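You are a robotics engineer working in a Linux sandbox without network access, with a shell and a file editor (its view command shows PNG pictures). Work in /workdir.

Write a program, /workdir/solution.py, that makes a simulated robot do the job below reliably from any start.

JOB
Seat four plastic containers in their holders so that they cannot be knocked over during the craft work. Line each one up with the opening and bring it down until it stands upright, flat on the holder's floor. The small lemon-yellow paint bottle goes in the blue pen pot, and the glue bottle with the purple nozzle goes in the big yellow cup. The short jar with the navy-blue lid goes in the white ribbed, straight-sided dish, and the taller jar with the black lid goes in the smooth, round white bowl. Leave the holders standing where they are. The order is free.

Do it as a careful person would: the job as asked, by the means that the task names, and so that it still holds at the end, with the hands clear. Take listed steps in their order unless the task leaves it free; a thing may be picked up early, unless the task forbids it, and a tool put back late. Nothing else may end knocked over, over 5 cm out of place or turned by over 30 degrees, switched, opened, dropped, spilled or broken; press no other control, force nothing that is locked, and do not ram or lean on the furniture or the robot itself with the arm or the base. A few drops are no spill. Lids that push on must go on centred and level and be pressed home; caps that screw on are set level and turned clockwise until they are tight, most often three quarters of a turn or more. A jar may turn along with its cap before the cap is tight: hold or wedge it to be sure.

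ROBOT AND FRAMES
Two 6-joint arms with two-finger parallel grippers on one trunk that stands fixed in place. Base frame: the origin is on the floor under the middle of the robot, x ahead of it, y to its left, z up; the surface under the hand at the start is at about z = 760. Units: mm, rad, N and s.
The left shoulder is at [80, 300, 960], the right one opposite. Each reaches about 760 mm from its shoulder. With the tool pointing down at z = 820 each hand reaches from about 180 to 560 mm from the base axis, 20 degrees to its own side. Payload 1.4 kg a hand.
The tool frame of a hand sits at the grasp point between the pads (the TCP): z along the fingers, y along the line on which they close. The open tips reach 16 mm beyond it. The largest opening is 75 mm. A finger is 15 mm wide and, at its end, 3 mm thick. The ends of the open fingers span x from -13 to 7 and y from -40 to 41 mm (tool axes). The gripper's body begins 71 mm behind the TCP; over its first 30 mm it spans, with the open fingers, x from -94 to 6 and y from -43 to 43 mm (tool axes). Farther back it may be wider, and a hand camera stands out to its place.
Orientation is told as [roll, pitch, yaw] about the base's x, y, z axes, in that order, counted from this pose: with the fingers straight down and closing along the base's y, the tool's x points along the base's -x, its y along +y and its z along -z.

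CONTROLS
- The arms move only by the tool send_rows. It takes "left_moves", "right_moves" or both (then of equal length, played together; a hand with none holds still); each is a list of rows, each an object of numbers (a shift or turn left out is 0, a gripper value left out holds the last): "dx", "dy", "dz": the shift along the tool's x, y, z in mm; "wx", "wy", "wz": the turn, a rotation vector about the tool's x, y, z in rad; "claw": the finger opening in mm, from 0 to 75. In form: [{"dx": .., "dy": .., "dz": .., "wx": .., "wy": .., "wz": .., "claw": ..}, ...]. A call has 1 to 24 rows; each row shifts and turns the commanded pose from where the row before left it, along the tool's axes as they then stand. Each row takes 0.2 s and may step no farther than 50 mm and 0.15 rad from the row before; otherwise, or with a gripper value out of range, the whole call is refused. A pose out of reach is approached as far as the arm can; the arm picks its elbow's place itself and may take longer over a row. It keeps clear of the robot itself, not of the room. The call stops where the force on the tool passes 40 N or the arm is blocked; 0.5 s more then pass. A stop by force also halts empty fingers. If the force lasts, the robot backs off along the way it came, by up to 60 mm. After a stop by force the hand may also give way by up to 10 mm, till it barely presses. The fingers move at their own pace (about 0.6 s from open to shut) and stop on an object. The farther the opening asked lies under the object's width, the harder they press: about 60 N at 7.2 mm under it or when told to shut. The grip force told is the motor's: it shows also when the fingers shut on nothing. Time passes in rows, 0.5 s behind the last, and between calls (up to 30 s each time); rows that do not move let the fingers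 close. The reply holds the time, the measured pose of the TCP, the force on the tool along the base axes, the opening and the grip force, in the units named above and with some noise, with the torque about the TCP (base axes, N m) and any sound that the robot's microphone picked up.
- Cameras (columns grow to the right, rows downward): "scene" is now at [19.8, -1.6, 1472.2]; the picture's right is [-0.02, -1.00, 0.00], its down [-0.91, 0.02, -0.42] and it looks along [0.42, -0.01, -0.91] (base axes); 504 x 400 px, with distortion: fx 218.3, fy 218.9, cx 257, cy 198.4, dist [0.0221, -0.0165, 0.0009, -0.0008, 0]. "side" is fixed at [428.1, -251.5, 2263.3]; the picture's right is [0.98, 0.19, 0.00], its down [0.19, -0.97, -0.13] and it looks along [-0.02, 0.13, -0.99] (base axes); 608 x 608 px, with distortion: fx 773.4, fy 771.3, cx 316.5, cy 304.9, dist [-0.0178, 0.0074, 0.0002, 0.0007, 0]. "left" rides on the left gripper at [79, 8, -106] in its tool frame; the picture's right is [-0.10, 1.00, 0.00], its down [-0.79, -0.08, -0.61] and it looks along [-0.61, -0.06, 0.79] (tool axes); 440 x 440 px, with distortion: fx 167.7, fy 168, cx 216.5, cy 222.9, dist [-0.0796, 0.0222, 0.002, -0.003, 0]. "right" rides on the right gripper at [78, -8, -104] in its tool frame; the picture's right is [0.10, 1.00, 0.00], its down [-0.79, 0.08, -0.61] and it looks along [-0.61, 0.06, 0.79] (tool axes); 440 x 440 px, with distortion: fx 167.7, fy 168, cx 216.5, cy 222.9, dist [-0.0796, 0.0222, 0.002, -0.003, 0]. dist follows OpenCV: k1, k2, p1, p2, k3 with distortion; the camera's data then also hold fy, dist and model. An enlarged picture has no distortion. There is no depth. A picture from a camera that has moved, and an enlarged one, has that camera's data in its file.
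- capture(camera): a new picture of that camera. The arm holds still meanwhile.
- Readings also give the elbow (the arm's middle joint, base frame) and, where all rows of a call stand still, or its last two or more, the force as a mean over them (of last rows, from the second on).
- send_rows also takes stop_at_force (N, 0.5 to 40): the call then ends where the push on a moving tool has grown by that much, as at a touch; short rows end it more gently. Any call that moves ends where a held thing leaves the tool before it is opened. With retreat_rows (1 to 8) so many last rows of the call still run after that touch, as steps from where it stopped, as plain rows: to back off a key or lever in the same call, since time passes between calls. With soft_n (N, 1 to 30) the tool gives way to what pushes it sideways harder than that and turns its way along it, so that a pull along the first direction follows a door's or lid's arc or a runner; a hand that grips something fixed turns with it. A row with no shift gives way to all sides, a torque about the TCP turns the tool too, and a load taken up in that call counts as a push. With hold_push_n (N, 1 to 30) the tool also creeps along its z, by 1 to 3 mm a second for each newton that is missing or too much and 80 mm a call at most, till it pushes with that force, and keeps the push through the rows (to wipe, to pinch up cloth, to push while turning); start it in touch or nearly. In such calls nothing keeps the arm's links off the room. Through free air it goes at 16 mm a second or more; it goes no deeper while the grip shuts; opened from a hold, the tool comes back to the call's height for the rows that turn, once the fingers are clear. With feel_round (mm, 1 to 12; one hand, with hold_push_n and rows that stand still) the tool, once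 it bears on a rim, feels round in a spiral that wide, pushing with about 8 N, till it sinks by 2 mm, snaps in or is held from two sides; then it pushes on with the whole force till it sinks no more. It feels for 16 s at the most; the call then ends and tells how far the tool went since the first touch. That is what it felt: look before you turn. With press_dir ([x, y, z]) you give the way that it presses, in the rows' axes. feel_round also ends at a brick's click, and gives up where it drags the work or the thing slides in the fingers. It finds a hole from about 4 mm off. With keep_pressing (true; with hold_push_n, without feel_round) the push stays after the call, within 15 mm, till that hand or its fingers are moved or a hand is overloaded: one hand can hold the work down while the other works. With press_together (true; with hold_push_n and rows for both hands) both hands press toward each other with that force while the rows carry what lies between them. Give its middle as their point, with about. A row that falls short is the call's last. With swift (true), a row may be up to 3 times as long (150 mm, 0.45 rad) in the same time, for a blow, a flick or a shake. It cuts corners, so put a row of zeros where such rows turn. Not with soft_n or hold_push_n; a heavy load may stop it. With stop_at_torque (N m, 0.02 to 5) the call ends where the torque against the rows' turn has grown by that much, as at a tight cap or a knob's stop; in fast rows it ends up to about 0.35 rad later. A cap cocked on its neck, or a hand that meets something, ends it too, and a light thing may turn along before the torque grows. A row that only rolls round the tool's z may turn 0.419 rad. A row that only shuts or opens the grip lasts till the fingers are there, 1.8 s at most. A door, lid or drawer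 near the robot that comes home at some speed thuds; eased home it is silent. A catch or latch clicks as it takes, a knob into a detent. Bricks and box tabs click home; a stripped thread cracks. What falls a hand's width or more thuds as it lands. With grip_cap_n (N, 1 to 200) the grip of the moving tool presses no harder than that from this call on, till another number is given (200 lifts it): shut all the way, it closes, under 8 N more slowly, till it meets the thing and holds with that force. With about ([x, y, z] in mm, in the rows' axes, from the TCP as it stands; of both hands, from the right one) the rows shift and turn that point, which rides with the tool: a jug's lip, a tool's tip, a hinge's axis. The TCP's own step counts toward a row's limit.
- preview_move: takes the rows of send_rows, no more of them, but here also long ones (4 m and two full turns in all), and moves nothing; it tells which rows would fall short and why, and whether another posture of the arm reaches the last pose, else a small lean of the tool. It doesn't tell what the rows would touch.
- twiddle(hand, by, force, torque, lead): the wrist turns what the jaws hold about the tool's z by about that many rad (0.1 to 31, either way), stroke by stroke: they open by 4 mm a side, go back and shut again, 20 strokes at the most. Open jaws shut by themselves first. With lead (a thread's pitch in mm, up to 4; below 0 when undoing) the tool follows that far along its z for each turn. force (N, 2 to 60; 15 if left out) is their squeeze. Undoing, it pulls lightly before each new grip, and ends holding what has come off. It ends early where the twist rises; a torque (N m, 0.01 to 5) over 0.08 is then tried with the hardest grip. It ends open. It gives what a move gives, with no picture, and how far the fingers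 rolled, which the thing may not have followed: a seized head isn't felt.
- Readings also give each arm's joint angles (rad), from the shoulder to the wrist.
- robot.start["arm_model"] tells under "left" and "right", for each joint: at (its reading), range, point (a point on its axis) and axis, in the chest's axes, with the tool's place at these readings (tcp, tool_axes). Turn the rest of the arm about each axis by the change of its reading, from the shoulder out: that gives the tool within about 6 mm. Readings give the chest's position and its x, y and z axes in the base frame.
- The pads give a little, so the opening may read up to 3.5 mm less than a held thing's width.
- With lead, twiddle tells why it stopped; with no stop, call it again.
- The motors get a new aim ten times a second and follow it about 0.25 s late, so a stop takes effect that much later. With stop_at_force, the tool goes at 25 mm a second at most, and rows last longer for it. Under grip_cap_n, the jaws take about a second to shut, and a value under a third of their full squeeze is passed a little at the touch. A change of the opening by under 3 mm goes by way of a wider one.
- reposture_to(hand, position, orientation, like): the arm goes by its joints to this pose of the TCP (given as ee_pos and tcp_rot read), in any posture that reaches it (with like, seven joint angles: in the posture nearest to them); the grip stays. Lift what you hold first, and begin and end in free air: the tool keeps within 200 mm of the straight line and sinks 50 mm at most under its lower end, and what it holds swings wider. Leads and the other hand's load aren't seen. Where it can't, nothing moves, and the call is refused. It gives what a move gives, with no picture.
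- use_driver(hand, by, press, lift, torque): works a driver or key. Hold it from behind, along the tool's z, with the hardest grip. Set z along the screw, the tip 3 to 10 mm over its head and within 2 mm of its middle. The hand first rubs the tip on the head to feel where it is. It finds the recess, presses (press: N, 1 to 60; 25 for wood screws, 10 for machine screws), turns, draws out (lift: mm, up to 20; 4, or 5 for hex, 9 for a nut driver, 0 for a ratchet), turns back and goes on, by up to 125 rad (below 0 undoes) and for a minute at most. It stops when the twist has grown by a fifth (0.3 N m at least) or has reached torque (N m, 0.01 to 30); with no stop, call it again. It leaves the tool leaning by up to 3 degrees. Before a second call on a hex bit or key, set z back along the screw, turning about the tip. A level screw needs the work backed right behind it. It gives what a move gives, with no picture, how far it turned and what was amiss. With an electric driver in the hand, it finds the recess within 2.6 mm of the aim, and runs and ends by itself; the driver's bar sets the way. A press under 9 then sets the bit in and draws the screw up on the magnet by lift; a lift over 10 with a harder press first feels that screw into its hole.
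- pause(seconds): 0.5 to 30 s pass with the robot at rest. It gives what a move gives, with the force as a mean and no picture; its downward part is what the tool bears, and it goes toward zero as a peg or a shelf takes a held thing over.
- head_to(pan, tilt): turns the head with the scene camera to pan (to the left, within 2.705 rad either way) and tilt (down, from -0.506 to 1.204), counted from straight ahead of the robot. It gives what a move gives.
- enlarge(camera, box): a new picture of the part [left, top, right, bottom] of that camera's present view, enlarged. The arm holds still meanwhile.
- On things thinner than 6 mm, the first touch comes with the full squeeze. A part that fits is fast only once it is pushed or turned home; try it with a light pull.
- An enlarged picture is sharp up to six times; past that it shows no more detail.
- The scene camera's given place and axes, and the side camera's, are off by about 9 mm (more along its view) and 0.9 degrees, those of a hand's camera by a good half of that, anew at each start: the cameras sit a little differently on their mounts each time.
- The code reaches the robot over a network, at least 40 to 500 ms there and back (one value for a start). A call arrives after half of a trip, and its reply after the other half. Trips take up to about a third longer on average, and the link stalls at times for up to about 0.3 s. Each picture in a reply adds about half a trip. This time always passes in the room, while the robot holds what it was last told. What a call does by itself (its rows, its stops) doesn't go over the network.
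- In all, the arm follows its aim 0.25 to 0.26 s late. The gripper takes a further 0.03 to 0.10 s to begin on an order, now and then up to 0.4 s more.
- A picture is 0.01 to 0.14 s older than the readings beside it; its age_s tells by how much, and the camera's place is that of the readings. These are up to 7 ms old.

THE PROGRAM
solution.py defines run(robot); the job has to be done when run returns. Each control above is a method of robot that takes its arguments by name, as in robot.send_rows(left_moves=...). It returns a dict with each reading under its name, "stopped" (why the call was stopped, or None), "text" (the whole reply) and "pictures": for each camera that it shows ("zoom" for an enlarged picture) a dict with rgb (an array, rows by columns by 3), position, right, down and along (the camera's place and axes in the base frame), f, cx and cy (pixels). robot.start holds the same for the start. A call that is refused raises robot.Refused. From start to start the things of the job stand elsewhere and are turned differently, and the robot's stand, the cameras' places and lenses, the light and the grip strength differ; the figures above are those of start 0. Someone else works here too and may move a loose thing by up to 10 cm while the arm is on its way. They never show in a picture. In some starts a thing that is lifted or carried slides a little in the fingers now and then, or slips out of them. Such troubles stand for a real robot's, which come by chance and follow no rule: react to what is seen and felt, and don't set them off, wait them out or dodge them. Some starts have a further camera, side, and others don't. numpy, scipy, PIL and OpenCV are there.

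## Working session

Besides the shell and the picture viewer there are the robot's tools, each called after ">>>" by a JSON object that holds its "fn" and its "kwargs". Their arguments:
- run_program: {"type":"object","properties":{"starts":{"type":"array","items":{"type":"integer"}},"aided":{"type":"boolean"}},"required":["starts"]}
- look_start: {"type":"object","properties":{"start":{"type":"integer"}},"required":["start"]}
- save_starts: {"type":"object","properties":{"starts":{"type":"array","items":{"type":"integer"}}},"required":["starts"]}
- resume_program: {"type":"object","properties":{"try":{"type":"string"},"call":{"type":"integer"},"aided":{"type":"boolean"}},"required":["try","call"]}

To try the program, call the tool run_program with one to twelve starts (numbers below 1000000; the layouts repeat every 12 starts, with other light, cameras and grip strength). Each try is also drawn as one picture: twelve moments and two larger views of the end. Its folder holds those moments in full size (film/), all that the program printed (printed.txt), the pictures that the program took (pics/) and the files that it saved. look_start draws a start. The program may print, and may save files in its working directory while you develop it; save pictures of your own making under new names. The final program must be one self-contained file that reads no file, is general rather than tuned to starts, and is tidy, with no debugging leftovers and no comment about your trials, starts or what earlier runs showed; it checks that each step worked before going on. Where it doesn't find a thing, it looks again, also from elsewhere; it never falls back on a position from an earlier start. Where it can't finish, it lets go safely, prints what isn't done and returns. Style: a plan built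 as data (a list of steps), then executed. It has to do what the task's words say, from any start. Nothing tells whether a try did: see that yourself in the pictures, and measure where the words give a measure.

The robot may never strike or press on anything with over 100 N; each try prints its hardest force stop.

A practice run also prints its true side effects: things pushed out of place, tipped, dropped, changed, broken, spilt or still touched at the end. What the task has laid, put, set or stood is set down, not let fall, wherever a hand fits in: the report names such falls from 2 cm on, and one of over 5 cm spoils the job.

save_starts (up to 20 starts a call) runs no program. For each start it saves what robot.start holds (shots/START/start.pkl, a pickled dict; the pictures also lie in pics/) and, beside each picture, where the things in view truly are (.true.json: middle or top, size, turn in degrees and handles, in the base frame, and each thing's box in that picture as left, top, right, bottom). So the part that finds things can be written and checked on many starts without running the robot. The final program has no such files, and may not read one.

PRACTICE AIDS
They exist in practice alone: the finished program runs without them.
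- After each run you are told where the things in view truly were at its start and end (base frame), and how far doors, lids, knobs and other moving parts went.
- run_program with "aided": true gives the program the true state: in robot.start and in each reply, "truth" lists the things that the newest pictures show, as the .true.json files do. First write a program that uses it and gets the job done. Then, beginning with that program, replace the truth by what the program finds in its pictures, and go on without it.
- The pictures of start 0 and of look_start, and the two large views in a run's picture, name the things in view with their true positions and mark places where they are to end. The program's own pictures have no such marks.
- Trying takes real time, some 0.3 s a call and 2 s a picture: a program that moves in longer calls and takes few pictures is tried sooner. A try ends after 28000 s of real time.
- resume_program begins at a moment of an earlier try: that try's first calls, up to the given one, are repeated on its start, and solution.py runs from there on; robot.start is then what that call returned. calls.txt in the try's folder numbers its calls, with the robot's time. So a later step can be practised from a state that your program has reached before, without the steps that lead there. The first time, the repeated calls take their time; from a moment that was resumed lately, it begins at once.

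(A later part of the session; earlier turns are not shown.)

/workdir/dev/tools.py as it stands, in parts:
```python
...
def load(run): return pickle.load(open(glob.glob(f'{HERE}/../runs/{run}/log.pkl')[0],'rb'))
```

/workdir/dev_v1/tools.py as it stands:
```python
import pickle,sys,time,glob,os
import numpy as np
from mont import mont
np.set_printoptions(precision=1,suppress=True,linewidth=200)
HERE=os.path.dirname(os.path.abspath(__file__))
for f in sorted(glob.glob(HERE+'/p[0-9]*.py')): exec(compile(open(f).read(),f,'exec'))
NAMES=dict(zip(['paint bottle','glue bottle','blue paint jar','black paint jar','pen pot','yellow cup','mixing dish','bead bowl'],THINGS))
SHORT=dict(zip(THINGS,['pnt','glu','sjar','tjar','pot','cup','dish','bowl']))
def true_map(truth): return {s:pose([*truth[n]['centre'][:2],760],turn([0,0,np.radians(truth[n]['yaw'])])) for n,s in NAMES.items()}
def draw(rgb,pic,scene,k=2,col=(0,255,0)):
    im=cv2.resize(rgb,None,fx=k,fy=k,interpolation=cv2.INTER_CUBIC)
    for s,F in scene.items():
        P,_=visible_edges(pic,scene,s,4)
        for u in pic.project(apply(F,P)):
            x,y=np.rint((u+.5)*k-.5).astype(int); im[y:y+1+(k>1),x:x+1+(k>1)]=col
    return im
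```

```bash
cd /workdir/dev && cat p6_map.py; ls /workdir /workdir/*/ | head -150
```

```text
# ---------------------------------------------------------------- what is known of the table

HEAD_VIEWS = ((0.0, 0.95), (0.35, 1.0), (-0.35, 1.0))
MOST_MOVED = 140.0      # how far from its last place a thing is looked for first
LARGEST_FIRST = sorted(THINGS, key=lambda shape: -shape.height * shape.radius)


class Table:
    """The places of the things, kept up to date from the cameras."""

    def __init__(self, robot):
        self.robot = robot
        self.places = {}            # the last known pose of each thing that is not in a hand
        self.homes = {}             # where each thing was first seen
        self.missing = set(THINGS)  # the things that are not known to be at their places
        self.head_error = np.zeros(6)

    def near_holder(self, container, within):
        holder = HOLDER_OF[container]
        return {container, holder} <= set(self.places) and apart(self.places[container], self.places[holder]) < within

    def in_holder(self, shape):
        return shape in HOLDER_OF and self.near_holder(shape, 0.8 * HOLDER_OF[shape].bore)

    def put(self, shape, frame):
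        """Note a thing's new place; what stands in it goes along."""
        for container, holder in HOLDER_OF.items():
            if holder is shape and self.in_holder(container):
                self.places[container] = shifted(self.places[container], (frame - self.places[holder])[:3, 3])
        self.places[shape] = frame
        self.homes.setdefault(shape, frame[:2, 3])
        self.missing.discard(shape)

    def take(self, shape):
        self.missing.add(shape)
        return self.places.pop(shape)

    def spots(self):
        """Points that are surely on the table, since they lie between things that stood on it."""
        homes = list(self.homes.values())
        return np.array([(*(2 * one + other) / 3, TABLE_Z) for one in homes for other in homes])

    # The head camera.

    def guesses(self, search, thorough):
        shape = search.shape
        last = [self.places[shape]] if shape in self.places else []
        if thorough:
            return last + search.upright() + (search.fallen() if shape in HOLDER_OF else [])
        if shape not in self.homes:
            return search.upright()
        return [] if shape in self.missing else last

    def survey_from(self, pan, tilt, sought):
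        """Check the known places, then search for those of the sought things that are not there."""
        picture = head_picture(self.robot, pan, tilt)
        spread = np.array([0.0, 0.0, 15.0, 0.02, 0.02, 0.0])

        def camera_of(change):
            return nudge(self.head_error + change, picture.camera[:3, 3]) @ picture.camera

        found = {}
        for shapes, thorough, least in ((THINGS, False, CERTAIN), (sought, True, FOUND)):
            for shape in LARGEST_FIRST:
                if shape in shapes and shape not in found:
                    search = Search(picture, camera_of(0.0), shape, found)
                    frame = search.best(self.guesses(search, thorough))
                    if frame is None and thorough and shape.bore:
                        frame = self.places.get(shape)  # a fallen container may hide it; the joint fit decides
                    if frame is not None:
                        found[shape] = frame
            change, found, result = adjust(picture, camera_of, spread, np.zeros(6), found, 30.0)
            trace_fit(picture, seen_from(camera_of(change), found), result.support)
            self.head_error = self.head_error + change
            found = {shape: frame for shape, frame in found.items() if result.support.get(shape, 0.0) > least}
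            trace("survey", self.head_error[2], np.degrees(self.head_error[3:5]), result.support)
            if sought <= set(found):
                break
        for shape in sorted(found, key=lambda shape: shape in HOLDER_OF):
            self.put(shape, found[shape])
            trace_place(shape, found[shape])
        return sought - set(found)

    def survey(self):
        """Map the table with the head camera, from further directions if something is missing."""
        sought = set(THINGS)
        for pan, tilt in HEAD_VIEWS:
            sought = {shape for shape in self.survey_from(pan, tilt, sought) if not self.in_holder(shape)}
            if not sought:
                break
        self.missing |= sought

    # The hands' cameras.

    def see_load(self, arm, picture):
        """Measure how the held container sits in the fingers; it may have slid, turned or swung about the pads."""
        tool, spread = inverse(arm.mount), np.array([7.0, 2.0, 7.0, 0.05, 0.14, 0.05])
        expected = tool @ arm.load_pose
        guesses = [shifted(expected, -depth * UP @ arm.camera()[:3, :3]) for depth in (18.0, 32.0)]
        guesses += [expected @ pose(axes=turn(UP * angle)) for angle in np.arange(0.3, 3.0, 0.3) if arm.load.oval]
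        guesses += [tool @ nudge((0.0, 0.0, 0.0, 0.0, side * angle, 0.0), PAD) @ arm.load_pose
                    for angle in (0.35, 0.7, 1.05, 1.4) for side in (1, -1)]
        scene = {**seen_from(arm.camera(), self.places), arm.load: expected}
        frame = track(picture, scene, arm.load, tool, spread, guesses)
        if frame is None:
            raise Trouble(f"the {arm.load.name} is not seen in the hand")
        arm.load_pose = arm.mount @ frame

    def see_things(self, arm, picture, places):
        """Fit the hand's true pose and the places to a picture.

        Gives, for each thing of which enough is in view, whether it showed; at a new place it has to show more clearly.
        """
        reading = picture.camera @ inverse(arm.told_mount)
        in_hand = {arm.load: inverse(arm.mount) @ arm.load_pose} if arm.load else {}
        spread = arm.doubt()

        def camera_of(change):
            return arm.with_slack(reading, arm.slack + change) @ arm.mount

        template = Template(picture, {**seen_from(camera_of(0.0), places), **in_hand}, places)
        step = template.search(inverse(arm.mount), spread)
        results = [adjust(picture, camera_of, spread, start, places, 1.5, in_hand)
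                   for start in (np.zeros(6), -np.r_[reading[:3, :3] @ step[:3], step[3:]])]
        change, fitted, result = max(results, key=lambda option: sum(share ** 2 for share in option[2].support.values())
                                     - 0.005 * np.sum((option[0] / spread) ** 2))
        trace("  table", arm.slack[:3] + change[:3], np.degrees(arm.slack[3:] + change[3:]), {s: "%.2f/%d" % (v, result.counts[s]) for s, v in result.support.items()})
        trace_fit(picture, {**seen_from(camera_of(change), fitted), **in_hand}, {**result.support, **{s: 1.0 for s in in_hand}}, arm.load)
        shown = {}
        for shape, share in result.support.items():
            count = result.counts[shape]
            least = FAINT + 5 / count if places[shape] is self.places.get(shape) else FOUND + 12 / count
            if share > least or count > 50:
                shown[shape] = share > least and np.all(abs(change) < 5 * spread)
        if any(shown.values()):
            arm.slack, arm.last_look = arm.slack + change, reading
        for shape in sorted(filter(shown.get, shown), key=lambda shape: shape in HOLDER_OF):
            self.put(shape, fitted[shape])
            trace_place(shape, fitted[shape])
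        return shown

    def look(self, arm, wanted=None, sought=()):
        """Take a picture from a hand and bring what is known up to date.

        The wanted thing must show, at its place or near it. The sought things are searched for everywhere.
        """
        picture = arm.picture()
        Fingers(arm.opening()).blank_out(picture, arm.mount)
        if arm.load:
            self.see_load(arm, picture)
        shown = self.see_things(arm, picture, dict(self.places))
        areas = {shape: frame[:2, 3] + [[-MOST_MOVED], [MOST_MOVED]] for shape, frame in self.places.items()
                 if not shown.get(shape, shape is not wanted) and apart(frame, arm.tool()) < 220.0
                 and (shape is wanted or not self.in_holder(shape))}
        areas.update({shape: WORK_AREA for shape in sought if not shown.get(shape)})
        for shape in filter(areas.__contains__, LARGEST_FIRST):
            others = {**without(self.places, shape), **({arm.load: arm.load_place()} if arm.load else {})}
            search = Search(picture, arm.camera(), shape, others, areas[shape])
            frame = search.best(self.guesses(search, True) if shape in (wanted, *sought) else search.upright())
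            trace("  relocated", shape, None if frame is None else frame[:3, 3])
            if frame is not None:
                shown = self.see_things(arm, picture, {**self.places, shape: frame})
        if wanted and not shown.get(wanted):
            self.missing.add(wanted)
            raise Trouble(f"the {wanted.name} is not where it was")
        return picture


/workdir:
__pycache__
dev
dev_v1
dev_v2
dev_v3
dev_v4
pics
runs
shots
solution.py
start0
v

/workdir/__pycache__/:
solution.cpython-313.pyc

/workdir/dev/:
a.txt
aimat.py
b.txt
base0.py
both.py
brief.py
bundle.py
c.txt
col.py
debug.py
deep.py
drop.py
ed.py
ends.py
f5.pkl
f6.pkl
final.py
fing.py
fits.pkl
getfits.py
harm.py
hold.py
hough.py
hv.py
id1.py
jt.py
jt2.py
kin0.py
mk.sh
mont.py
move.py
moved.py
ov.py
p0_head.py
p1_shapes.py
p2.bak
p2_things.py
p3_vision.py
p4_survey.py
p5_arm.py
p6_map.py
p7_planner.py
p8_job.py
p9_plan.py
pl.py
plot.py
reloc.py
rep.pkl
replay.py
rim.py
rp2.py
show.py
slides.py
st.py
strip.py
sv.py
sv1.py
sv2.py
t1.py
t2.py
t3.py
t4.py
t5.py
tools.py
watch.py

/workdir/dev_v1/:
aimat.py
base0.py
bundle.py
col.py
debug.py
fing.py
getfits.py
harm.py
hough.py
id1.py
jt.py
jt2.py
kin0.py
mk.sh
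mont.py
ov.py
p0_head.py
p1_shapes.py
p2.bak
p2_things.py
p3_vision.py
p4_survey.py
p5_arm.py
p6_map.py
p7_job.py
plot.py
replay.py
show.py
t1.py
t2.py
tools.py

/workdir/dev_v2/:
debug.py
p0_head.py
p1_shapes.py
p2_things.py
p3_vision.py
p4_survey.py
p5_arm.py
p6_map.py
p7_planner.py
p8_job.py
p9_plan.py

/workdir/dev_v3/:
debug.py
final_solution.py
p0_head.py
p1_shapes.py
p2_things.py
p3_vision.py
p4_survey.py
p5_arm.py
p6_map.py
p7_planner.py
p8_job.py
p9_plan.py

/workdir/dev_v4/:
p0_head.py
p1_shapes.py
p2_things.py
p3_vision.py
p4_survey.py
```

```bash
cd /workdir/runs && ls | tail -30; ls 027_*53* ; for d in 027_*53* 027_*54*; do echo == $d; cat $d/printed.txt | head -20; done; head -70 027_*53*/calls.txt | cut -c1-200
```

```text
022_start8407
022_start9608
023_start1200
023_start22
023_start2402
023_start42
024_start11
024_start3
024_start8
025_start2
025_start5
025_start8
025_start9
026_start5
026_start7
026_start9
027_start43
027_start44
027_start45
027_start46
027_start47
027_start48
027_start50
027_start51
027_start52
027_start53
027_start54
028_start51
028_start53
028_start54
calls.txt
film
film.png
pics
printed.txt
solution.py
== 027_start53
carry: the lemon-yellow paint bottle slipped out of the fingers
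find: the lemon-yellow paint bottle was not found
find: the lemon-yellow paint bottle was not found
find: the lemon-yellow paint bottle was not found
find: the lemon-yellow paint bottle was not found
find: the lemon-yellow paint bottle was not found
find: the lemon-yellow paint bottle was not found
find: the lemon-yellow paint bottle was not found
Not done: the lemon-yellow paint bottle is not seated in the blue pen pot.
== 027_start54
carry: the lemon-yellow paint bottle slipped out of the fingers
find: the lemon-yellow paint bottle was not found
find: the lemon-yellow paint bottle was not found
find: the lemon-yellow paint bottle was not found
find: the lemon-yellow paint bottle was not found
find: the lemon-yellow paint bottle was not found
find: the lemon-yellow paint bottle was not found
find: the lemon-yellow paint bottle was not found
Not done: the lemon-yellow paint bottle is not seated in the blue pen pot.
1 4.5 s send_rows
2 4.6 s enlarge
3 10.3 s send_rows
4 10.4 s enlarge
5 12.1 s head_to
6 12.2 s enlarge
7 12.6 s enlarge
8 12.8 s enlarge
9 25.9 s send_rows
10 26.1 s enlarge
11 28.4 s send_rows
12 33.6 s send_rows
13 33.7 s enlarge
14 37.0 s send_rows
15 37.1 s enlarge
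16 39.8 s send_rows
17 42.5 s send_rows
18 42.6 s enlarge
19 48.1 s send_rows
20 48.3 s enlarge
21 52.0 s send_rows
22 53.5 s send_rows
23 53.6 s enlarge
24 57.9 s send_rows
25 59.0 s send_rows
26 60.2 s send_rows
27 61.3 s send_rows
28 61.4 s enlarge
29 65.4 s send_rows
30 65.5 s enlarge
31 67.9 s send_rows
32 69.0 s send_rows
33 70.2 s send_rows
34 71.7 s send_rows
35 73.1 s send_rows
36 74.2 s send_rows
37 74.3 s enlarge
38 76.4 s send_rows
39 79.0 s send_rows
40 79.1 s enlarge
41 83.9 s send_rows
42 85.3 s send_rows
43 86.5 s head_to
44 86.6 s enlarge
45 86.8 s enlarge
46 87.0 s enlarge
47 92.8 s send_rows
48 92.9 s enlarge
49 96.5 s send_rows
50 96.6 s enlarge
51 98.9 s send_rows
52 102.3 s send_rows
53 102.4 s enlarge
54 105.9 s send_rows
55 106.0 s enlarge
56 108.4 s send_rows
57 110.9 s send_rows
58 111.0 s enlarge
59 115.3 s send_rows
60 116.6 s send_rows
61 119.3 s send_rows
62 125.0 s send_rows
63 125.8 s send_rows
64 127.2 s send_rows
65 128.4 s head_to
66 128.5 s enlarge
67 128.7 s enlarge
68 128.9 s enlarge
69 135.6 s head_to
70 135.8 s enlarge
```

```bash
cd /workdir/runs && for d in 02[3-7]_*; do if [ -s $d/printed.txt ]; then echo "== $d"; grep -v "^\[" $d/printed.txt | cut -c1-110 | uniq -c | head -8; fi; done; cat ../dev/strip.py; cat ../dev/pl.py
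```

```text
== 023_start2402
      1 check_hold: the lemon-yellow paint bottle has slid too far to be carried
      1 lift: the lemon-yellow paint bottle slipped out of the fingers
== 023_start42
      1 inspect: the ribbed dish is not where it was
      7 find: the ribbed dish was not found
      1 Not done: the jar with the navy-blue lid is not seated in the ribbed dish.
== 024_start11
      3 _check_hold: forced
      1 _check_hold: the jar with the black lid has slid too far to be carried
      1 _check_hold: forced
      1 carry: the jar with the black lid slipped out of the fingers
== 024_start3
      3 _check_hold: forced
      1 carry: the jar with the black lid slipped out of the fingers
      1 _check_hold: forced
== 024_start8
      3 _check_hold: forced
      1 carry: the jar with the black lid slipped out of the fingers
      1 _check_hold: forced
      6 find: the round bowl was not found
      1 Not done: the jar with the black lid is not seated in the round bowl.
== 025_start2
      1 _rim_carry: the jar with the black lid slipped out of the fingers
      1 _rim_carry: the jar with the navy-blue lid slipped out of the fingers
      1 Not done: the glue bottle is not seated in the yellow cup.
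      1 Not done: the lemon-yellow paint bottle is not seated in the blue pen pot.
== 025_start5
      1 _rim_carry: the jar with the black lid slipped out of the fingers
      1 _rim_carry: the jar with the navy-blue lid slipped out of the fingers
      1 _rim_carry: the jar with the black lid slipped out of the fingers
      3 approach: the jar with the navy-blue lid is not where it was
      1 Not done: the glue bottle is not seated in the yellow cup.
      1 Not done: the lemon-yellow paint bottle is not seated in the blue pen pot.
      1 Not done: the jar with the navy-blue lid is not seated in the ribbed dish.
== 025_start8
      1 _rim_carry: the jar with the black lid slipped out of the fingers
      1 _rim_carry: the jar with the navy-blue lid slipped out of the fingers
      1 Not done: the glue bottle is not seated in the yellow cup.
      1 Not done: the lemon-yellow paint bottle is not seated in the blue pen pot.
== 025_start9
      1 _rim_carry: the jar with the black lid slipped out of the fingers
      1 approach: the jar with the black lid is not where it was
      1 _rim_carry: the jar with the navy-blue lid slipped out of the fingers
      1 grasp: the jar with the black lid is not where it was
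      1 approach: the jar with the black lid is not where it was
      1 Not done: the glue bottle is not seated in the yellow cup.
      1 Not done: the lemon-yellow paint bottle is not seated in the blue pen pot.
      1 Not done: the jar with the black lid is not seated in the round bowl.
== 026_start5
      1 lift: the jar with the black lid is not seen in the hand
      1 _rim_carry: the jar with the black lid slipped out of the fingers
      2 _rim_carry: the jar with the navy-blue lid slipped out of the fingers
      1 _rim_carry: the jar with the black lid slipped out of the fingers
      1 lift: the jar with the black lid is not seen in the hand
      1 Not done: the glue bottle is not seated in the yellow cup.
      1 Not done: the lemon-yellow paint bottle is not seated in the blue pen pot.
      1 Not done: the jar with the black lid is not seated in the round bowl.
== 026_start7
      1 _rim_carry: the jar with the black lid slipped out of the fingers
      1 _rim_carry: the jar with the navy-blue lid slipped out of the fingers
      1 Not done: the glue bottle is not seated in the yellow cup.
      1 Not done: the lemon-yellow paint bottle is not seated in the blue pen pot.
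== 026_start9
      1 _rim_carry: the jar with the black lid slipped out of the fingers
      1 find: the round bowl was not found
      1 _rim_carry: the jar with the navy-blue lid slipped out of the fingers
      1 grasp: the left hand does not line up
      1 grasp: the jar with the black lid is not where it was
      1 Not done: the glue bottle is not seated in the yellow cup.
      1 Not done: the lemon-yellow paint bottle is not seated in the blue pen pot.
      1 Not done: the jar with the black lid is not seated in the round bowl.
== 027_start48
      1 lift: the glue bottle slipped out of the fingers
      1 lift: the lemon-yellow paint bottle slipped out of the fingers
      1 carry: the jar with the black lid slipped out of the fingers
== 027_start50
      1 lift: the glue bottle slipped out of the fingers
== 027_start51
      1 carry: the lemon-yellow paint bottle slipped out of the fingers
== 027_start52
      2 carry: the jar with the navy-blue lid slipped out of the fingers
== 027_start53
      1 carry: the lemon-yellow paint bottle slipped out of the fingers
      7 find: the lemon-yellow paint bottle was not found
      1 Not done: the lemon-yellow paint bottle is not seated in the blue pen pot.
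== 027_start54
      1 carry: the lemon-yellow paint bottle slipped out of the fingers
      7 find: the lemon-yellow paint bottle was not found
      1 Not done: the lemon-yellow paint bottle is not seated in the blue pen pot.
import sys,glob,cv2,numpy as np
from PIL import Image
run,a,b=sys.argv[1],int(sys.argv[2]),int(sys.argv[3])
fs=[f for f in sorted(glob.glob(f'../runs/{run}/pics/*_zoom.png')) if a<=int(f.split('/')[-1][:3])<=b]
ims=[]
for f in fs:
    m=np.array(Image.open(f).convert('RGB').resize((260,260))); cv2.putText(m,f.split('/')[-1][:3],(3,18),0,0.6,(255,0,0),2); ims.append(m)
while len(ims)%7: ims.append(ims[0]*0)
Image.fromarray(np.vstack([np.hstack(ims[i:i+7]) for i in range(0,len(ims),7)])).save('../v/strip.png'); print(len(fs))
# offline planner test: normal and fallen cases
from tools import *
rng=np.random.default_rng(int(sys.argv[1]))
runs=sorted(os.path.basename(p) for p in glob.glob('../runs/01[12]_*'))
_route=Arm.route
def DIAG(self,goal,places):
    try: return _route(self,goal,places)
    except Trouble:
        start,balls=self.tool(),self.balls()
        print('  ROUTE load',bool(self.load),'gaps',clearance(np.array([start,goal]),balls,places),'reach',self.spare_reach(np.array([start,goal])),'start',start[:3,3],np.degrees(self.posture(start)),'goal',goal[:3,3],np.degrees(self.posture(goal)))
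        raise
Arm.route=DIAG
def sim(job,c,out):
    for k in range(4):
        job.arm=None
        t0=time.time(); job.choose(c); t=job.transfer; g=t.grip; arm=job.arm=g.arm
        out.append('%s t%.0f h%.0f %.0f->%s %.0f (%.0fs)'%(arm.name[0],np.degrees(np.arctan2(-g.tool[2,0],-g.tool[2,2])),apply(g.tool,PAD)[2],g.cost,'SEAT' if t.holder else 'lean%.0f'%np.degrees(lean(t.goal)),t.cost,time.time()-t0))
        def at(f): arm.reading=lambda: f
        arm.opening=lambda: 75.0
        at(arm.parked()); arm.route(job.at_container(c,HOVER,STAND_OFF),job.table.places)
        at(job.at_container(c)); arm.opening=lambda: g.width
        arm.load=c; arm.load_pose=inverse(arm.tool())@job.table.take(c)
        at(shifted(arm.tool(),UP*25)); st=arm.route(job.at_goal(job.depth()+OVER_RIM),job.table.places)
        at(job.at_goal(0)); job.table.put(c,arm.load_place()); arm.load=None
        arm.opening=lambda: min(75,g.width+10)
        at(backed_off(arm.tool(),45)); arm.route(arm.parked(),job.table.places)
        if t.holder: return
for n in range(int(sys.argv[2])):
    run=runs[n%12] if sys.argv[3]=='normal' else rng.choice(runs)
    st=pickle.load(open(f'../shots/{run.split("start")[1]}/start.pkl','rb')); T=true_map({t['name']:t for t in load(run)[0]['truth']})
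    class R: start=st
    job=Job(R)
    for s,f in T.items(): job.table.put(s,f)
    cs=list(HOLDER_OF); out=[]
    try:
        if sys.argv[3]=='normal':
            for c in cs: sim(job,c,out)
        else:
            k=rng.integers(4); c=cs[k]
            for d in cs[:k]: job.table.put(d,shifted(T[HOLDER_OF[d]],UP*HOLDER_OF[d].floor))
            while 1:
                u=rng.uniform(); p=T[c][:3,3]*u+(1-u)*T[HOLDER_OF[c]][:3,3]+np.r_[rng.normal(size=2)*45,0]
                f=pose(p)@resting(c,turn(UP*rng.uniform(0,6.3))@turn((np.pi if k>1 and rng.uniform()<.25 else np.pi/2,0,0)))
                if distances(apply(f,c.skin),without(job.table.places,c)).min()>0 and p[0]>380: break
            job.table.put(c,f); out.append(desc(c,f)+' gap %.0f'%distances(apply(f,c.skin),without(job.table.places,c)).min())
            sim(job,c,out)
    except Trouble as e: out.append('!!!! '+str(e))
    print(run[9:],' | '.join(out),flush=True)
```

View /workdir/runs/027_start53/film.png

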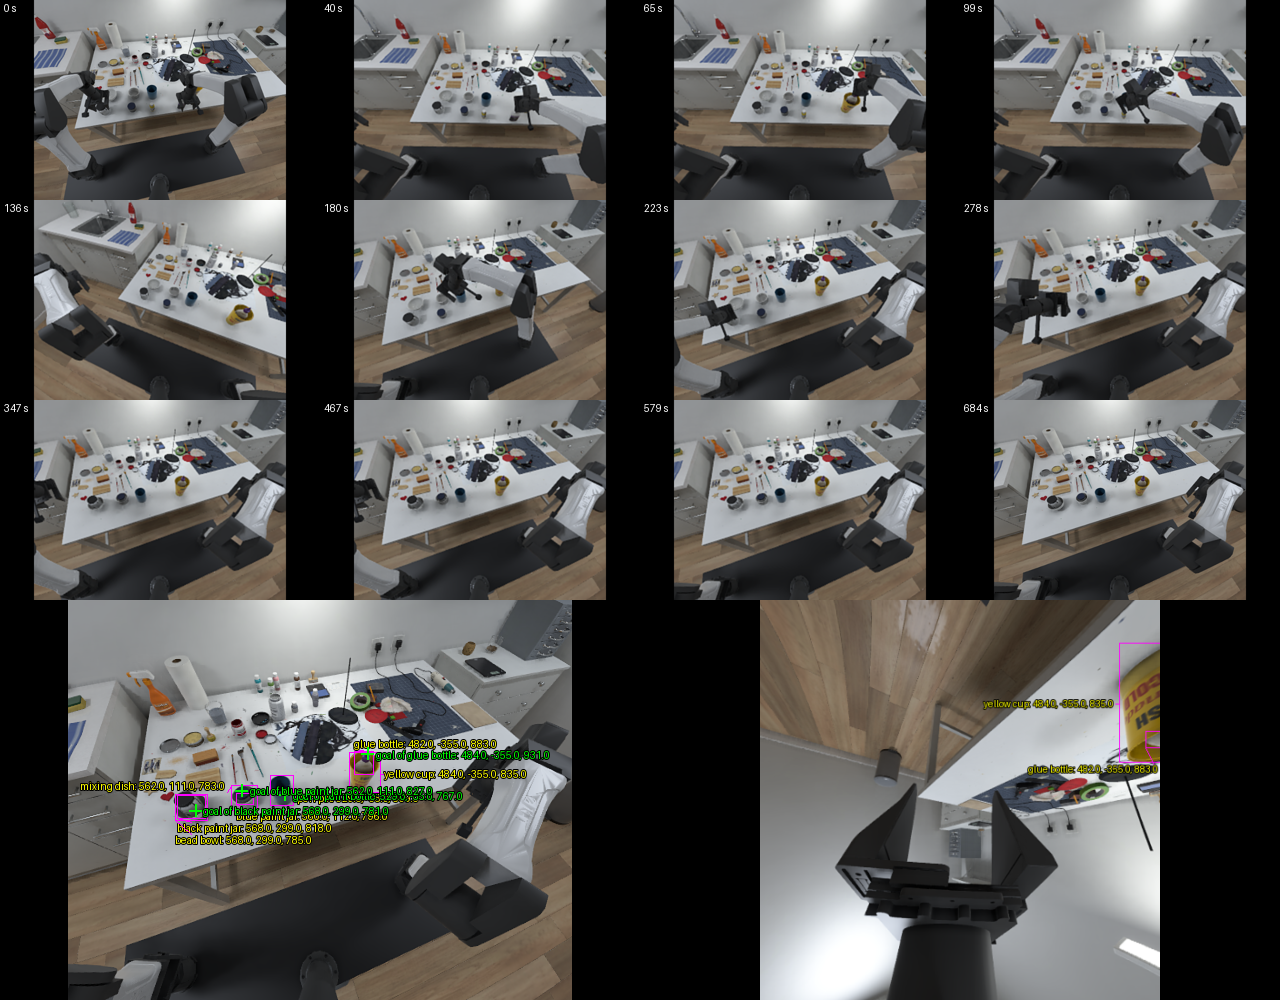

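```bash
cd /workdir/dev && ls ../runs/027_start53/pics | head -60 | tr '\n' ' '; python3 slides.py '0*' 2>&1 | cut -c1-200 | grep -v "^01[67]\|^02[56]" | head -80
```

```text
000_left.json 000_left.png 000_right.json 000_right.png 000_scene.json 000_scene.png 000_side.json 000_side.png 002_zoom.json 002_zoom.png 005_zoom.json 005_zoom.png 007_zoom.json 007_zoom.png 008_zoom.json 008_zoom.png 009_zoom.json 009_zoom.png 012_zoom.json 012_zoom.png 016_zoom.json 016_zoom.png 018_zoom.json 018_zoom.png 022_zoom.json 022_zoom.png 025_zoom.json 025_zoom.png 029_zoom.json 029_zoom.png 035_zoom.json 035_zoom.png 038_zoom.json 038_zoom.png 046_zoom.json 046_zoom.png 050_zoom.json 050_zoom.png 055_zoom.json 055_zoom.png 056_zoom.json 056_zoom.png 057_zoom.json 057_zoom.png 060_zoom.json 060_zoom.png 062_zoom.json 062_zoom.png 066_zoom.json 066_zoom.png 069_zoom.json 069_zoom.png 072_zoom.json 072_zoom.png 082_zoom.json 082_zoom.png 083_zoom.json 083_zoom.png 084_zoom.json 084_zoom.png Traceback (most recent call last):
  File "/workdir/dev/slides.py", line 5, in <module>
    st,L,_=pickle.load(open(f,'rb')); state=st; prev={}
    ^^^^^^
ValueError: too many values to unpack (expected 3)
```

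```bash
cd /workdir/dev && python3 - <<'E'
import re
s=open('slides.py').read()
s=s.replace("st,L,_=pickle.load(open(f,'rb')); state=st; prev={}","D=pickle.load(open(f,'rb'))\n    if len(D)!=3: continue\n    st,L,_=D; state=st; prev={}")
open('slides.py','w').write(s)
E
python3 slides.py '0*' 2>&1 | cut -c1-220 | grep -v "^01[67]\|^02[56]" | head -80; ls ../runs | cut -d_ -f1 | uniq -c | tr '\n' ' '
```

```text
011_start6 115 LOST 56.0 0.0 moved [52.4 -5.9 68. ] stopped in row 8 (left hand): the held thing left the tool; the commanded pose is now the measured one
011_start6 136 LOST 56.0 0.0 moved [148.4   5.8  66.4] stopped in row 13 (left hand): the held thing left the tool; the commanded pose is now the measured one
012_start15 20 glu base [ 0.3  2.9 -5.6] tool [3.9 2.9 4.1] z 870.0 1019.0 tilt 0 op 28.3
012_start15 116 sjar base [ -3.7   0.2 -20.3] tool [15.5 -1.3 13.6] z 788.0 792.0 tilt 1 op 53.9
015_start21 118 LOST 55.9 0.0 moved [ 7.2 -2.5 32.5] stopped in row 8 (left hand): the held thing left the tool; the commanded pose is now the measured one
015_start22 90 LOST 62.3 0.0 moved [10.6  0.4 38.2] stopped in row 10 (left hand): the held thing left the tool; the commanded pose is now the measured one
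015_start22 139 LOST 56.5 0.0 moved [ 7.5 -2.3 33. ] stopped in row 9 (left hand): the held thing left the tool; the commanded pose is now the measured one
018_start2 126 LOST 24.5 0.0 moved [ 0.9 -0.7 61.3] stopped in row 15 (right hand): the held thing left the tool; the commanded pose is now the measured one
024_start11 56 glu base [-1.6  3.3 -9. ] tool [7.5 2.4 5.8] z 874.0 1046.0 tilt 1 op 28.7
024_start11 195 LOST 67.5 60.2 moved [ 8.1  0.9 31.1] None
024_start11 196 tjar base [-14.5  -2.8 -29.7] tool [30.2  1.  13.6] z 804.0 805.0 tilt 2 op 60.2
024_start8 86 pnt base [ -1.8  -0.6 -16.6] tool [11.9 -1.  11.7] z 806.0 812.0 tilt 1 op 23.0
028_start51 112 pnt base [ 1.5 -1.8 -6.3] tool [ 3.8 -2.4  5. ] z 915.0 929.0 tilt 2 op 24.1
028_start51 141 pnt base [ 1.  -1.8 -5.5] tool [ 3.7 -2.1  4.1] z 911.0 926.0 tilt 1 op 24.1
028_start54 24 pnt base [ -2.1   2.9 -14.6] tool [10.3  2.9 10.6] z 829.0 918.0 tilt 2 op 23.4
      1 002       2 003       1 004       4 005       1 006       1 007       1 008       1 009       2 010       4 011       8 012       4 013       1 014      10 015       3 016       4 017       4 018       1 019       1 020      10 021      11 022       4 023       3 024       4 025       3 026      11 027       3 028 
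```

```bash
cd /workdir/dev && cat drop.py watch.py; cat debug.py
```

```text
# ---- practice only: let go of containers in mid-carry
_DROP, _STAGE, LATE = {}, [0], True
_send = Arm.send


def _dropping_send(self, rows, aim, **options):
    if self.load in _DROP and len(rows) > 2 and (options and _TXT and _STAGE[0] > 0 if LATE else not options and len(rows) > 5):
        k = int(_DROP.pop(self.load) * len(rows))
        rows = rows[:k + 3]
        rows[k] = {**rows[k], 'claw': float(min(75, self.held_at + 14))}
        trace('      DROP', self.load, k)
        aim = self.aim
        for r in rows: aim = aim @ pose([r[c] for c in ('dx', 'dy', 'dz')], turn([r[c] for c in ('wx', 'wy', 'wz')]))
        self.state = self.robot.send_rows(**{self.name + '_moves': rows})
        return _send(self, [{'claw': 0.0}, {}], self.reading() if self.state['stopped'] else aim)
    _STAGE[0] = _STAGE[0] + 1 if self.load and not options else _STAGE[0] * bool(self.load)
    return _send(self, rows, aim, **options)


Arm.send = _dropping_send
_run2 = run


def run(robot):
    rng = np.random.default_rng(int(abs(sum(t['yaw'] for t in robot.start['truth']))))
    for c in WHICH(rng): _DROP[c] = rng.uniform(0.1, 0.85)
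    _run2(robot)


def WHICH(rng): return list(HOLDER_OF)


# ---- practice only: carry the paint bottle there and back, and film what it does if it falls
_send0 = Arm.send


def _watch_send(self, rows, aim, **options):
    held, load_pose = self.load, self.load_pose
    try:
        _send0(self, rows, aim, **options)
    except Trouble:
        if held and not self.load:
            trace('      FELL', held, (self.tool() @ load_pose)[:3, 3], 'lean %.1f' % np.degrees(lean(self.tool() @ load_pose)))
            t0 = self.state['clock']
            for k in range(7):
                r = self.robot.capture(camera=self.name if k % 3 < 2 else 'scene')
                t = [(t['centre'], t['tilt'], t['yaw']) for t in r['truth'] if _NM.get(t['name']) == _SH[held]]
                trace('      SEEN %.1f' % (r.get('clock', t0) - t0), *t)
                _tm.sleep(0.15 * k)
        raise


Arm.send = _watch_send


def _back(job, container):
    job.transfer = Transfer(job.present_grip(), job.origin, 0.0)


def _run(robot):
    job = Job(robot)
    execute(job, steps((Job.clear_view, Job.survey)))
    for _ in range(6):
        if PAINT_BOTTLE in job.table.missing: break
        if lean(job.table.places[PAINT_BOTTLE]) > 0.1 or job.table.in_holder(PAINT_BOTTLE): break
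        if execute(job, steps((Job.choose, Job.approach, Job.grasp, Job.lift, Job.check_hold, Job.carry, _back, Job.carry, Job.lower, Job.release), PAINT_BOTTLE)):
            recover(job); job.survey(None)


# ---- development only
import pickle as _pk, time as _tm
np.set_printoptions(precision=1, suppress=True, linewidth=200)
_SH = dict(zip(THINGS, ['pnt', 'glu', 'sjar', 'tjar', 'pot', 'cup', 'dish', 'bowl']))
_NM = dict(zip(['paint bottle', 'glue bottle', 'blue paint jar', 'black paint jar', 'pen pot', 'yellow cup', 'mixing dish', 'bead bowl'], _SH.values()))
_LOG, _TXT, _FITS = [], [], []


def _fmt(a):
    if isinstance(a, Shape): return _SH[a]
    if isinstance(a, dict): return ' '.join(f'{_fmt(k)}={_fmt(v)}' for k, v in a.items())
    if isinstance(a, (float, np.floating)): return '%.2f' % a
    return str(a)


def trace(*a): _TXT.append(f'[{len(_LOG)}] ' + ' '.join(map(_fmt, a)))


def trace_fit(picture, scene, support, held=None):
    _FITS.append((len(_LOG), np.packbits(picture.free), {_SH[s]: v for s, v in scene.items()}, {**{_SH[s]: v for s, v in support.items()}, 'held': _SH.get(held)}))


def trace_guess(*a): pass


def trace_place(shape, frame):
    if lean(frame) > 0.01: trace('    place', shape, apply(frame, shape.middle), 'lean %.0f dir %.0f' % (np.degrees(lean(frame)), np.degrees(np.arctan2(frame[1, 2], frame[0, 2]))))


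def trace_transfer(t):
    g = t.grip
    trace('transfer', g.arm.name, 't %.0f h %.0f op %.0f' % (np.degrees(np.arctan2(-g.tool[2, 0], -g.tool[2, 2])), apply(g.tool, PAD)[2], g.opening), g.cost, 'to', t.holder, t.goal[:3, 3], 'lean %.0f' % np.degrees(lean(t.goal)), np.degrees(g.arm.posture(t.goal @ g.tool)[3:]), t.cost)


class _Rec:
    def __init__(s, r): s._r = r; s.start = r.start; s.Refused = r.Refused; s._t = {}; s._note(r.start)
    def _note(s, r):
        for t in r.get('truth', []):
            n = _NM.get(t['name'])
            if n:
                v = (t['centre'], t['tilt'], t['yaw'] if t['tilt'] > 9 else '')
                if s._t.get(n, v) != v: trace('      TRUE', n, *v)
                s._t[n] = v
    def __getattr__(s, n):
        def call(**k):
            r = getattr(s._r, n)(**k)
            _LOG.append((n, k, r)); s._note(r)
            if r.get('stopped'): trace('      STOP', r['stopped'])
            for l in r['text'].split('\n'):
                if any(w in l for w in ('reach', 'sound', 'heard')): trace('      TEXT', l[:150])
            return r
        return call


_run = run


def run(robot):
    try: _run(_Rec(robot))
    finally:
        open('trace.txt', 'w').write('\n'.join(_TXT) + '\n')
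        _pk.dump((robot.start, _LOG, _FITS), open('log.pkl', 'wb'))
```

```bash
cd /workdir/dev && grep -l "arm_model" *.py; python3 - <<'E'
import pickle
st=pickle.load(open('../shots/0/start.pkl','rb'))
print({k:st['arm_model'][k]['point'][:2] for k in ('left','right')}, st['chest position'])
E
grep -n "TRUE pnt\|LOST\|STOP\|TROUBLE" ../runs/018_start2/trace.txt | sed -n 1,40p; grep -n "TRUE pnt\|STOP\|TROUBLE" ../runs/023_start2402/trace.txt | head -30; cat ed.py final.py
```

```text
jt.py
kin0.py
p5_arm.py
{'left': [[60.0, 300.0, -40.9], [80.0, 299.9, 0.0]], 'right': [[60.0, -300.0, -40.9], [80.0, -299.9, 0.0]]} [0.0, 0.0, 960.0]
36:[25] TROUBLE the glue bottle slipped out of the fingers
116:[62] TROUBLE the right hand does not line up
170:[97]       TRUE pnt [531.0, -54.0, 807.0] 1 
173:[98]       TRUE pnt [530.0, -55.0, 828.0] 1 
178:[100]       TRUE pnt [617.0, -133.0, 959.0] 1 
182:[102]       TRUE pnt [617.0, -136.0, 810.0] 0 
184:[103] TROUBLE the lemon-yellow paint bottle slipped out of the fingers
208:[125]       TRUE pnt [616.0, -137.0, 811.0] 1 
211:[126]       TRUE pnt [615.0, -142.0, 810.0] 0 
212:[126]       STOP stopped in row 15 (right hand): the held thing left the tool; the commanded pose is now the measured one
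213:[126] TROUBLE the lemon-yellow paint bottle slipped out of the fingers
245:[151] TROUBLE the jar with the black lid slipped out of the fingers
330:[208] TROUBLE the jar with the navy-blue lid slipped out of the fingers
466:[297]       TRUE pnt [615.0, -142.0, 811.0] 0 
469:[298]       TRUE pnt [616.0, -142.0, 917.0] 1 
474:[300]       TRUE pnt [619.0, -138.0, 927.0] 1 
477:[302]       TRUE pnt [618.0, -138.0, 909.0] 2 
483:[304]       TRUE pnt [620.0, -138.0, 877.0] 1 
488:[306]       TRUE pnt [618.0, -137.0, 828.0] 0 
493:[308]       TRUE pnt [619.0, -138.0, 813.0] 0 
495:[309]       TRUE pnt [620.0, -138.0, 811.0] 0 
497:[310]       TRUE pnt [623.0, -137.0, 811.0] 1 
502:[314]       TRUE pnt [623.0, -136.0, 810.0] 0 
99:[60]       TRUE pnt [531.0, -54.0, 807.0] 1 
102:[61]       TRUE pnt [530.0, -56.0, 827.0] 0 
103:[62]       TRUE pnt [532.0, -54.0, 807.0] 1 
109:[62] TROUBLE the lemon-yellow paint bottle has slid too far to be carried
111:[63]       TRUE pnt [533.0, -54.0, 806.0] 0 
112:[63]       STOP stopped in row 1 (right hand): the held thing left the tool; the commanded pose is now the measured one
113:[63] TROUBLE the lemon-yellow paint bottle slipped out of the fingers
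137:[85]       TRUE pnt [533.0, -54.0, 807.0] 1 
140:[86]       TRUE pnt [533.0, -54.0, 831.0] 1 
146:[88]       TRUE pnt [619.0, -133.0, 939.0] 1 
150:[90]       TRUE pnt [620.0, -136.0, 919.0] 1 
152:[91]       TRUE pnt [617.0, -137.0, 917.0] 1 
159:[93]       TRUE pnt [618.0, -138.0, 878.0] 1 
165:[95]       TRUE pnt [619.0, -137.0, 827.0] 0 
171:[97]       TRUE pnt [620.0, -137.0, 811.0] 0 
173:[98]       TRUE pnt [621.0, -137.0, 811.0] 0 
175:[99]       TRUE pnt [620.0, -137.0, 810.0] 0 
176:[100]       TRUE pnt [620.0, -137.0, 811.0] 0 
181:[102]       TRUE pnt [621.0, -137.0, 810.0] 0 
def sub(f,*pairs):
    s=open(f).read()
    for a,b in zip(pairs[::2],pairs[1::2]):
        assert s.count(a)==1,(f,a,s.count(a))
        s=s.replace(a,b)
    open(f,'w').write(s)
def between(f,a,b,new):
    s=open(f).read(); i=s.index(a); j=s.index(b,i) if b else len(s)
    open(f,'w').write(s[:i]+new+s[j:])
# builds the final solution.py: the parts without the tracing lines; then a small lint
import glob,re,ast,builtins
src=''.join(open(f).read() for f in sorted(glob.glob('p[0-9]*.py')))
src=''.join(l for l in src.splitlines(True) if not re.match(r'\s*trace\w*\(',l))
assert 'trace' not in src and 'truth' not in src and 'open(' not in src
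tree=ast.parse(src)
open('../solution.py','w').write(src)
loads={n.id for n in ast.walk(tree) if isinstance(n,ast.Name) and isinstance(n.ctx,ast.Load)}|{n.attr for n in ast.walk(tree) if isinstance(n,ast.Attribute) and isinstance(n.ctx,ast.Load)}
defs=set()
for n in ast.walk(tree):
    if isinstance(n,(ast.FunctionDef,ast.ClassDef)): defs.add(n.name)
    if isinstance(n,ast.Name) and isinstance(n.ctx,ast.Store): defs.add(n.id)
    if isinstance(n,ast.Attribute) and isinstance(n.ctx,ast.Store): defs.add(n.attr)
    if isinstance(n,ast.alias): defs.add(n.asname or n.name)
    if isinstance(n,ast.arg): defs.add(n.arg)
print('unused',sorted(defs-loads))
print('undefined',sorted({n.id for n in ast.walk(tree) if isinstance(n,ast.Name)}-defs-set(dir(builtins))))
for f in ast.walk(tree):
    if isinstance(f,ast.FunctionDef):
        st={n.id for n in ast.walk(f) if isinstance(n,ast.Name) and isinstance(n.ctx,ast.Store)}|{a.arg for a in f.args.args}
        ld={n.id for n in ast.walk(f) if isinstance(n,ast.Name) and isinstance(n.ctx,ast.Load)}
        u=[x for x in st-ld if not x.startswith('_') and x!='self']
        if u: print('local unused',f.name,u)
print('lines',src.count('\n'),'long',[(i+1,len(l)) for i,l in enumerate(src.splitlines()) if len(l)>120])
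```

```bash
cd /workdir/dev && sed -n 50,75p ../runs/027_start51/calls.txt | tr '\n' ';'; echo; sed -n 36,70p ../runs/027_start54/calls.txt | tr '\n' ';'; cat p0_head.py p1_shapes.py
```

```text
50 100.7 s send_rows;51 100.8 s enlarge;52 102.9 s send_rows;53 106.5 s send_rows;54 106.7 s enlarge;55 110.3 s send_rows;56 111.8 s send_rows;57 113.0 s send_rows;58 114.3 s send_rows;59 114.5 s enlarge;60 116.8 s send_rows;61 117.0 s enlarge;62 119.5 s send_rows;63 121.8 s send_rows;64 121.9 s enlarge;65 126.3 s send_rows;66 127.6 s send_rows;67 130.4 s send_rows;68 136.1 s send_rows;69 137.0 s send_rows;70 138.4 s send_rows;71 139.6 s head_to;72 139.8 s enlarge;73 140.0 s enlarge;74 140.2 s enlarge;75 154.9 s send_rows;
36 77.0 s enlarge;37 80.0 s send_rows;38 82.7 s send_rows;39 82.9 s enlarge;40 88.5 s send_rows;41 90.0 s send_rows;42 91.3 s head_to;43 91.5 s enlarge;44 91.8 s enlarge;45 92.1 s enlarge;46 98.8 s send_rows;47 99.0 s enlarge;48 102.4 s send_rows;49 102.6 s enlarge;50 104.8 s send_rows;51 108.4 s send_rows;52 109.7 s send_rows;53 109.9 s enlarge;54 113.4 s send_rows;55 113.6 s enlarge;56 116.0 s send_rows;57 118.5 s send_rows;58 118.8 s enlarge;59 122.6 s send_rows;60 123.9 s send_rows;61 126.6 s send_rows;62 132.4 s send_rows;63 133.5 s send_rows;64 135.0 s send_rows;65 136.3 s head_to;66 136.6 s enlarge;67 136.9 s enlarge;68 137.2 s enlarge;69 144.3 s head_to;70 144.5 s enlarge;"""Seat four containers in their holders.

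The head camera maps the table. A hand then takes each container by its lid or cap,
with the tool leaning outward so that the hand's camera sees the work from the side.
Outline models of the things are fitted to that camera's pictures; they tell where the
hand truly is, how the container hangs in the fingers and where the holder stands.
Lengths are in mm, angles in rad, and poses are 4 x 4 matrices.
"""
from collections import Counter, namedtuple
from dataclasses import dataclass, replace
from functools import cached_property
from itertools import product

import cv2
import numpy as np
from scipy.spatial.transform import Rotation

TABLE_Z = 760.0
UP = np.array([0.0, 0.0, 1.0])


# ---------------------------------------------------------------- poses

def pose(position=(0.0, 0.0, 0.0), axes=np.eye(3)):
    result = np.eye(4)
    result[:3, :3], result[:3, 3] = axes, position
    return result


def poses(positions, rotations):
    result = np.tile(np.eye(4), (len(positions), 1, 1))
    result[:, :3, :3], result[:, :3, 3] = rotations.as_matrix(), positions
    return result


def turn(vector):
    return cv2.Rodrigues(np.array(vector, float))[0]


def turn_between(start, end):
    """The rotation vector, in the axes of start, that leads to the axes of end."""
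    return Rotation.from_matrix(start[:3, :3].T @ end[:3, :3]).as_rotvec()


def nudge(step, pivot=(0.0, 0.0, 0.0)):
    """A shift by step[:3] with a turn by step[3:] about the pivot."""
    axes = turn(step[3:])
    return pose(np.add(step[:3], pivot) - axes @ pivot, axes)


def shifted(frame, by):
    return pose(by) @ frame


def inverse(frame):
    return pose(-frame[:3, :3].T @ frame[:3, 3], frame[:3, :3].T)


def apply(frame, points):
    return np.asarray(points) @ frame[:3, :3].T + frame[:3, 3]


def lean(frame):
    """The angle between a thing's axis and the vertical."""
    return float(np.arccos(np.clip(frame[2, 2], -1.0, 1.0)))


def apart(one, other):
    """The distance between two poses as seen from above."""
    return float(np.linalg.norm(one[:2, 3] - other[:2, 3]))


def displaced(one, other):
    """Whether a thing's axis lies clearly elsewhere in the other pose."""
    ends = [0.0 * UP, 80.0 * UP]
    return np.linalg.norm(apply(one, ends) - apply(other, ends), axis=1).max() > 12.0


def aligned(frame, other):
    """The frame brought by the least turn onto the origin and the z axis of the other."""
    hinge = np.cross(frame[:3, 2], other[:3, 2])
    angle = np.arctan2(np.linalg.norm(hinge), frame[:3, 2] @ other[:3, 2])
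    return pose(other[:3, 3], turn(unit(hinge) * angle) @ frame[:3, :3])


def unit(vectors):
    return vectors / (np.linalg.norm(vectors, axis=-1, keepdims=True) + 1e-12)


def along(corners, spacing):
    """Evenly spaced points on a chain of straight lines, and the lines' directions there."""
    corners = np.asarray(corners, float)
    legs = np.diff(corners, axis=0)
    ends = np.r_[0.0, np.cumsum(np.linalg.norm(legs, axis=1))]
    count = max(2, int(ends[-1] / spacing))
    run = (np.arange(count) + 0.5) * ends[-1] / count
    leg = np.searchsorted(ends, run) - 1
    directions = unit(legs)[leg]
    return corners[leg] + directions * (run - ends[leg])[:, None], directions


# ---------------------------------------------------------------- the things

@dataclass(eq=False)
class Shape:
    """A thing's form about its own z axis, with the origin in the middle of its foot."""
    name: str
    outline: tuple          # (radius, height) up the outside
    rings: tuple            # (radius, height) of the circles that show as edges
    colours: tuple          # (colour, from height, to height)
    slimness: tuple = ((1.0, 0.0),)     # (depth / width, height), for an oval body
    squareness: float = 0.0     # how far an oval body's corners stand out from an ellipse
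    bore: float = 0.0       # a holder's inner radius at the rim
    floor: float = 0.0      # the height at which a container stands in a holder
    grip_heights: tuple = ()    # where a container may be gripped, the best first
    weight: float = 0.0     # N

    @property
    def height(self):
        return self.outline[-1][1]

    @property
    def radius(self):
        return max(radius for radius, _ in self.outline)

    @property
    def oval(self):
        return len(self.slimness) > 1

    @property
    def middle(self):
        return UP * self.height / 2

    @cached_property
    def skin(self):
        """Points spread all over the outside."""
        levels = np.vstack([self.outline, along(self.outline, 14.0)[0]])
        return self.point(levels[:, :1], levels[:, 1:], np.arange(16) * np.pi / 8).reshape(-1, 3)

    def radius_at(self, z):
        radii, heights = zip(*self.outline)
        return np.interp(z, heights, radii)

    def width_at(self, z):
        """The width that pads meet at this height."""
        return 2 * float(self.radius_at(z + np.arange(-6.0, 7.0)).max())

    def slimness_at(self, z):
        ratios, heights = zip(*self.slimness)
        return np.interp(z, heights, ratios)

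    def point(self, radius, z, angle):
        slimness = self.slimness_at(z)
        radius = radius * (1 + self.squareness * (1 - slimness) * np.sin(2 * angle) ** 2)
        return np.stack(np.broadcast_arrays(radius * np.cos(angle), radius * slimness * np.sin(angle), z), axis=-1)

    def edges(self, eye, spacing):
        """Points on the edges that are seen from the eye, and the edges' directions."""
        levels, slopes = along(self.outline, spacing)
        angles = np.linspace(0.0, 2 * np.pi, 73)
        skin = self.point(levels[:, :1], levels[:, 1:], angles)
        higher = levels + 0.01 * slopes
        upward = unit(self.point(higher[:, :1], higher[:, 1:], angles) - skin)
        around = unit(self.point(levels[:, :1], levels[:, 1:], angles + 0.001) - skin)
        facing = np.sum(np.cross(around, upward) * (eye - skin), axis=-1)
        i, j = np.nonzero(facing[:, :-1] * facing[:, 1:] < 0)
        share = (facing[i, j] / (facing[i, j] - facing[i, j + 1]))[:, None]
        points = [skin[i, j] * (1 - share) + skin[i, j + 1] * share]
        directions = [upward[i, j] * (1 - share) + upward[i, j + 1] * share]
        for radius, z in self.rings:
            angles = np.linspace(0.0, 2 * np.pi, int(2 * np.pi * radius / spacing) + 2)[1:]
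            points.append(self.point(radius, z, angles))
            directions.append(unit(self.point(radius, z, angles + 0.001) - points[-1]))
        points, directions = np.vstack(points), np.vstack(directions)
        seen = ~self.hides(points, eye, margin=-0.6)
        return points[seen], directions[seen]

    def patch(self, eye, low, high):
        """Points spread over the surface between two heights, as far as the eye sees it."""
        section = [(self.radius_at(z), z) for z in np.linspace(low, min(high, self.height), 8)]
        if high >= self.height:
            section.append((0.8 * self.bore, self.height))
        levels, _ = along(section, (high - low + self.radius) / 120)
        points = self.point(levels[:, 0], levels[:, 1], 2.4 * np.arange(len(levels)))
        return points[~self.hides(points, eye, margin=-0.3)] * [0.92, 0.92, 1.0]

    def hides(self, points, eye, margin):
        """Which of the points this thing, grown by the margin, hides from the eye."""
        rays = unit(eye - points)
        size = np.hypot(self.height / 2, self.radius) + 3.0
        nearest = np.sum((self.middle - points) * rays, axis=1)
        near = np.linalg.norm(points + rays * nearest[:, None] - self.middle, axis=1) < size
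        near &= nearest > -size
        starts, rays, nearest = points[near], rays[near], nearest[near]
        first = np.maximum(nearest - size, 0.0)
        last = np.minimum(nearest + size, np.linalg.norm(eye - starts, axis=1))
        runs = first[:, None] + (last - first)[:, None] * np.linspace(0.1, 1.0, 40) ** 2
        x, y, z = np.moveaxis(starts[:, None] + rays[:, None] * runs[..., None], -1, 0)
        inside = np.hypot(x, y / self.slimness_at(z)) < self.radius_at(z) + margin
        inside &= (z > -margin) & (z < self.height + margin)
        blocked = inside.any(axis=1)
        if self.bore:
            rise = (self.height - starts[:, 2]) / np.maximum(rays[:, 2], 1e-6)
            exits = np.linalg.norm((starts + rays * rise[:, None])[:, :2], axis=1)
            within = np.linalg.norm(starts[:, :2], axis=1) < self.radius_at(starts[:, 2]) - 1.0
            blocked &= ~(within & (exits < self.bore - margin))
        hidden = np.zeros(len(points), bool)
        hidden[near] = blocked
        return hidden

    def pierced_by(self, points, play):
        """Whether a body with these points would reach through the thing's side by more than the play."""
        x, y, z = points[points[:, 2] < self.height - play].T
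        depths = self.radius_at(z) - np.hypot(x, y / self.slimness_at(z))
        return np.any(depths > play) and np.any(depths < -play)

    def distance(self, points):
        """How far the points are from the thing; a holder is hollow."""
        z = np.clip(points[..., 2], 0.0, self.height)
        gap = np.linalg.norm(points[..., :2], axis=-1) - self.radius_at(z)
        if self.bore:
            gap = np.maximum(gap, np.minimum(-gap - 2.5, z - self.floor))
        return np.hypot(np.maximum(gap, 0.0), points[..., 2] - z)
```

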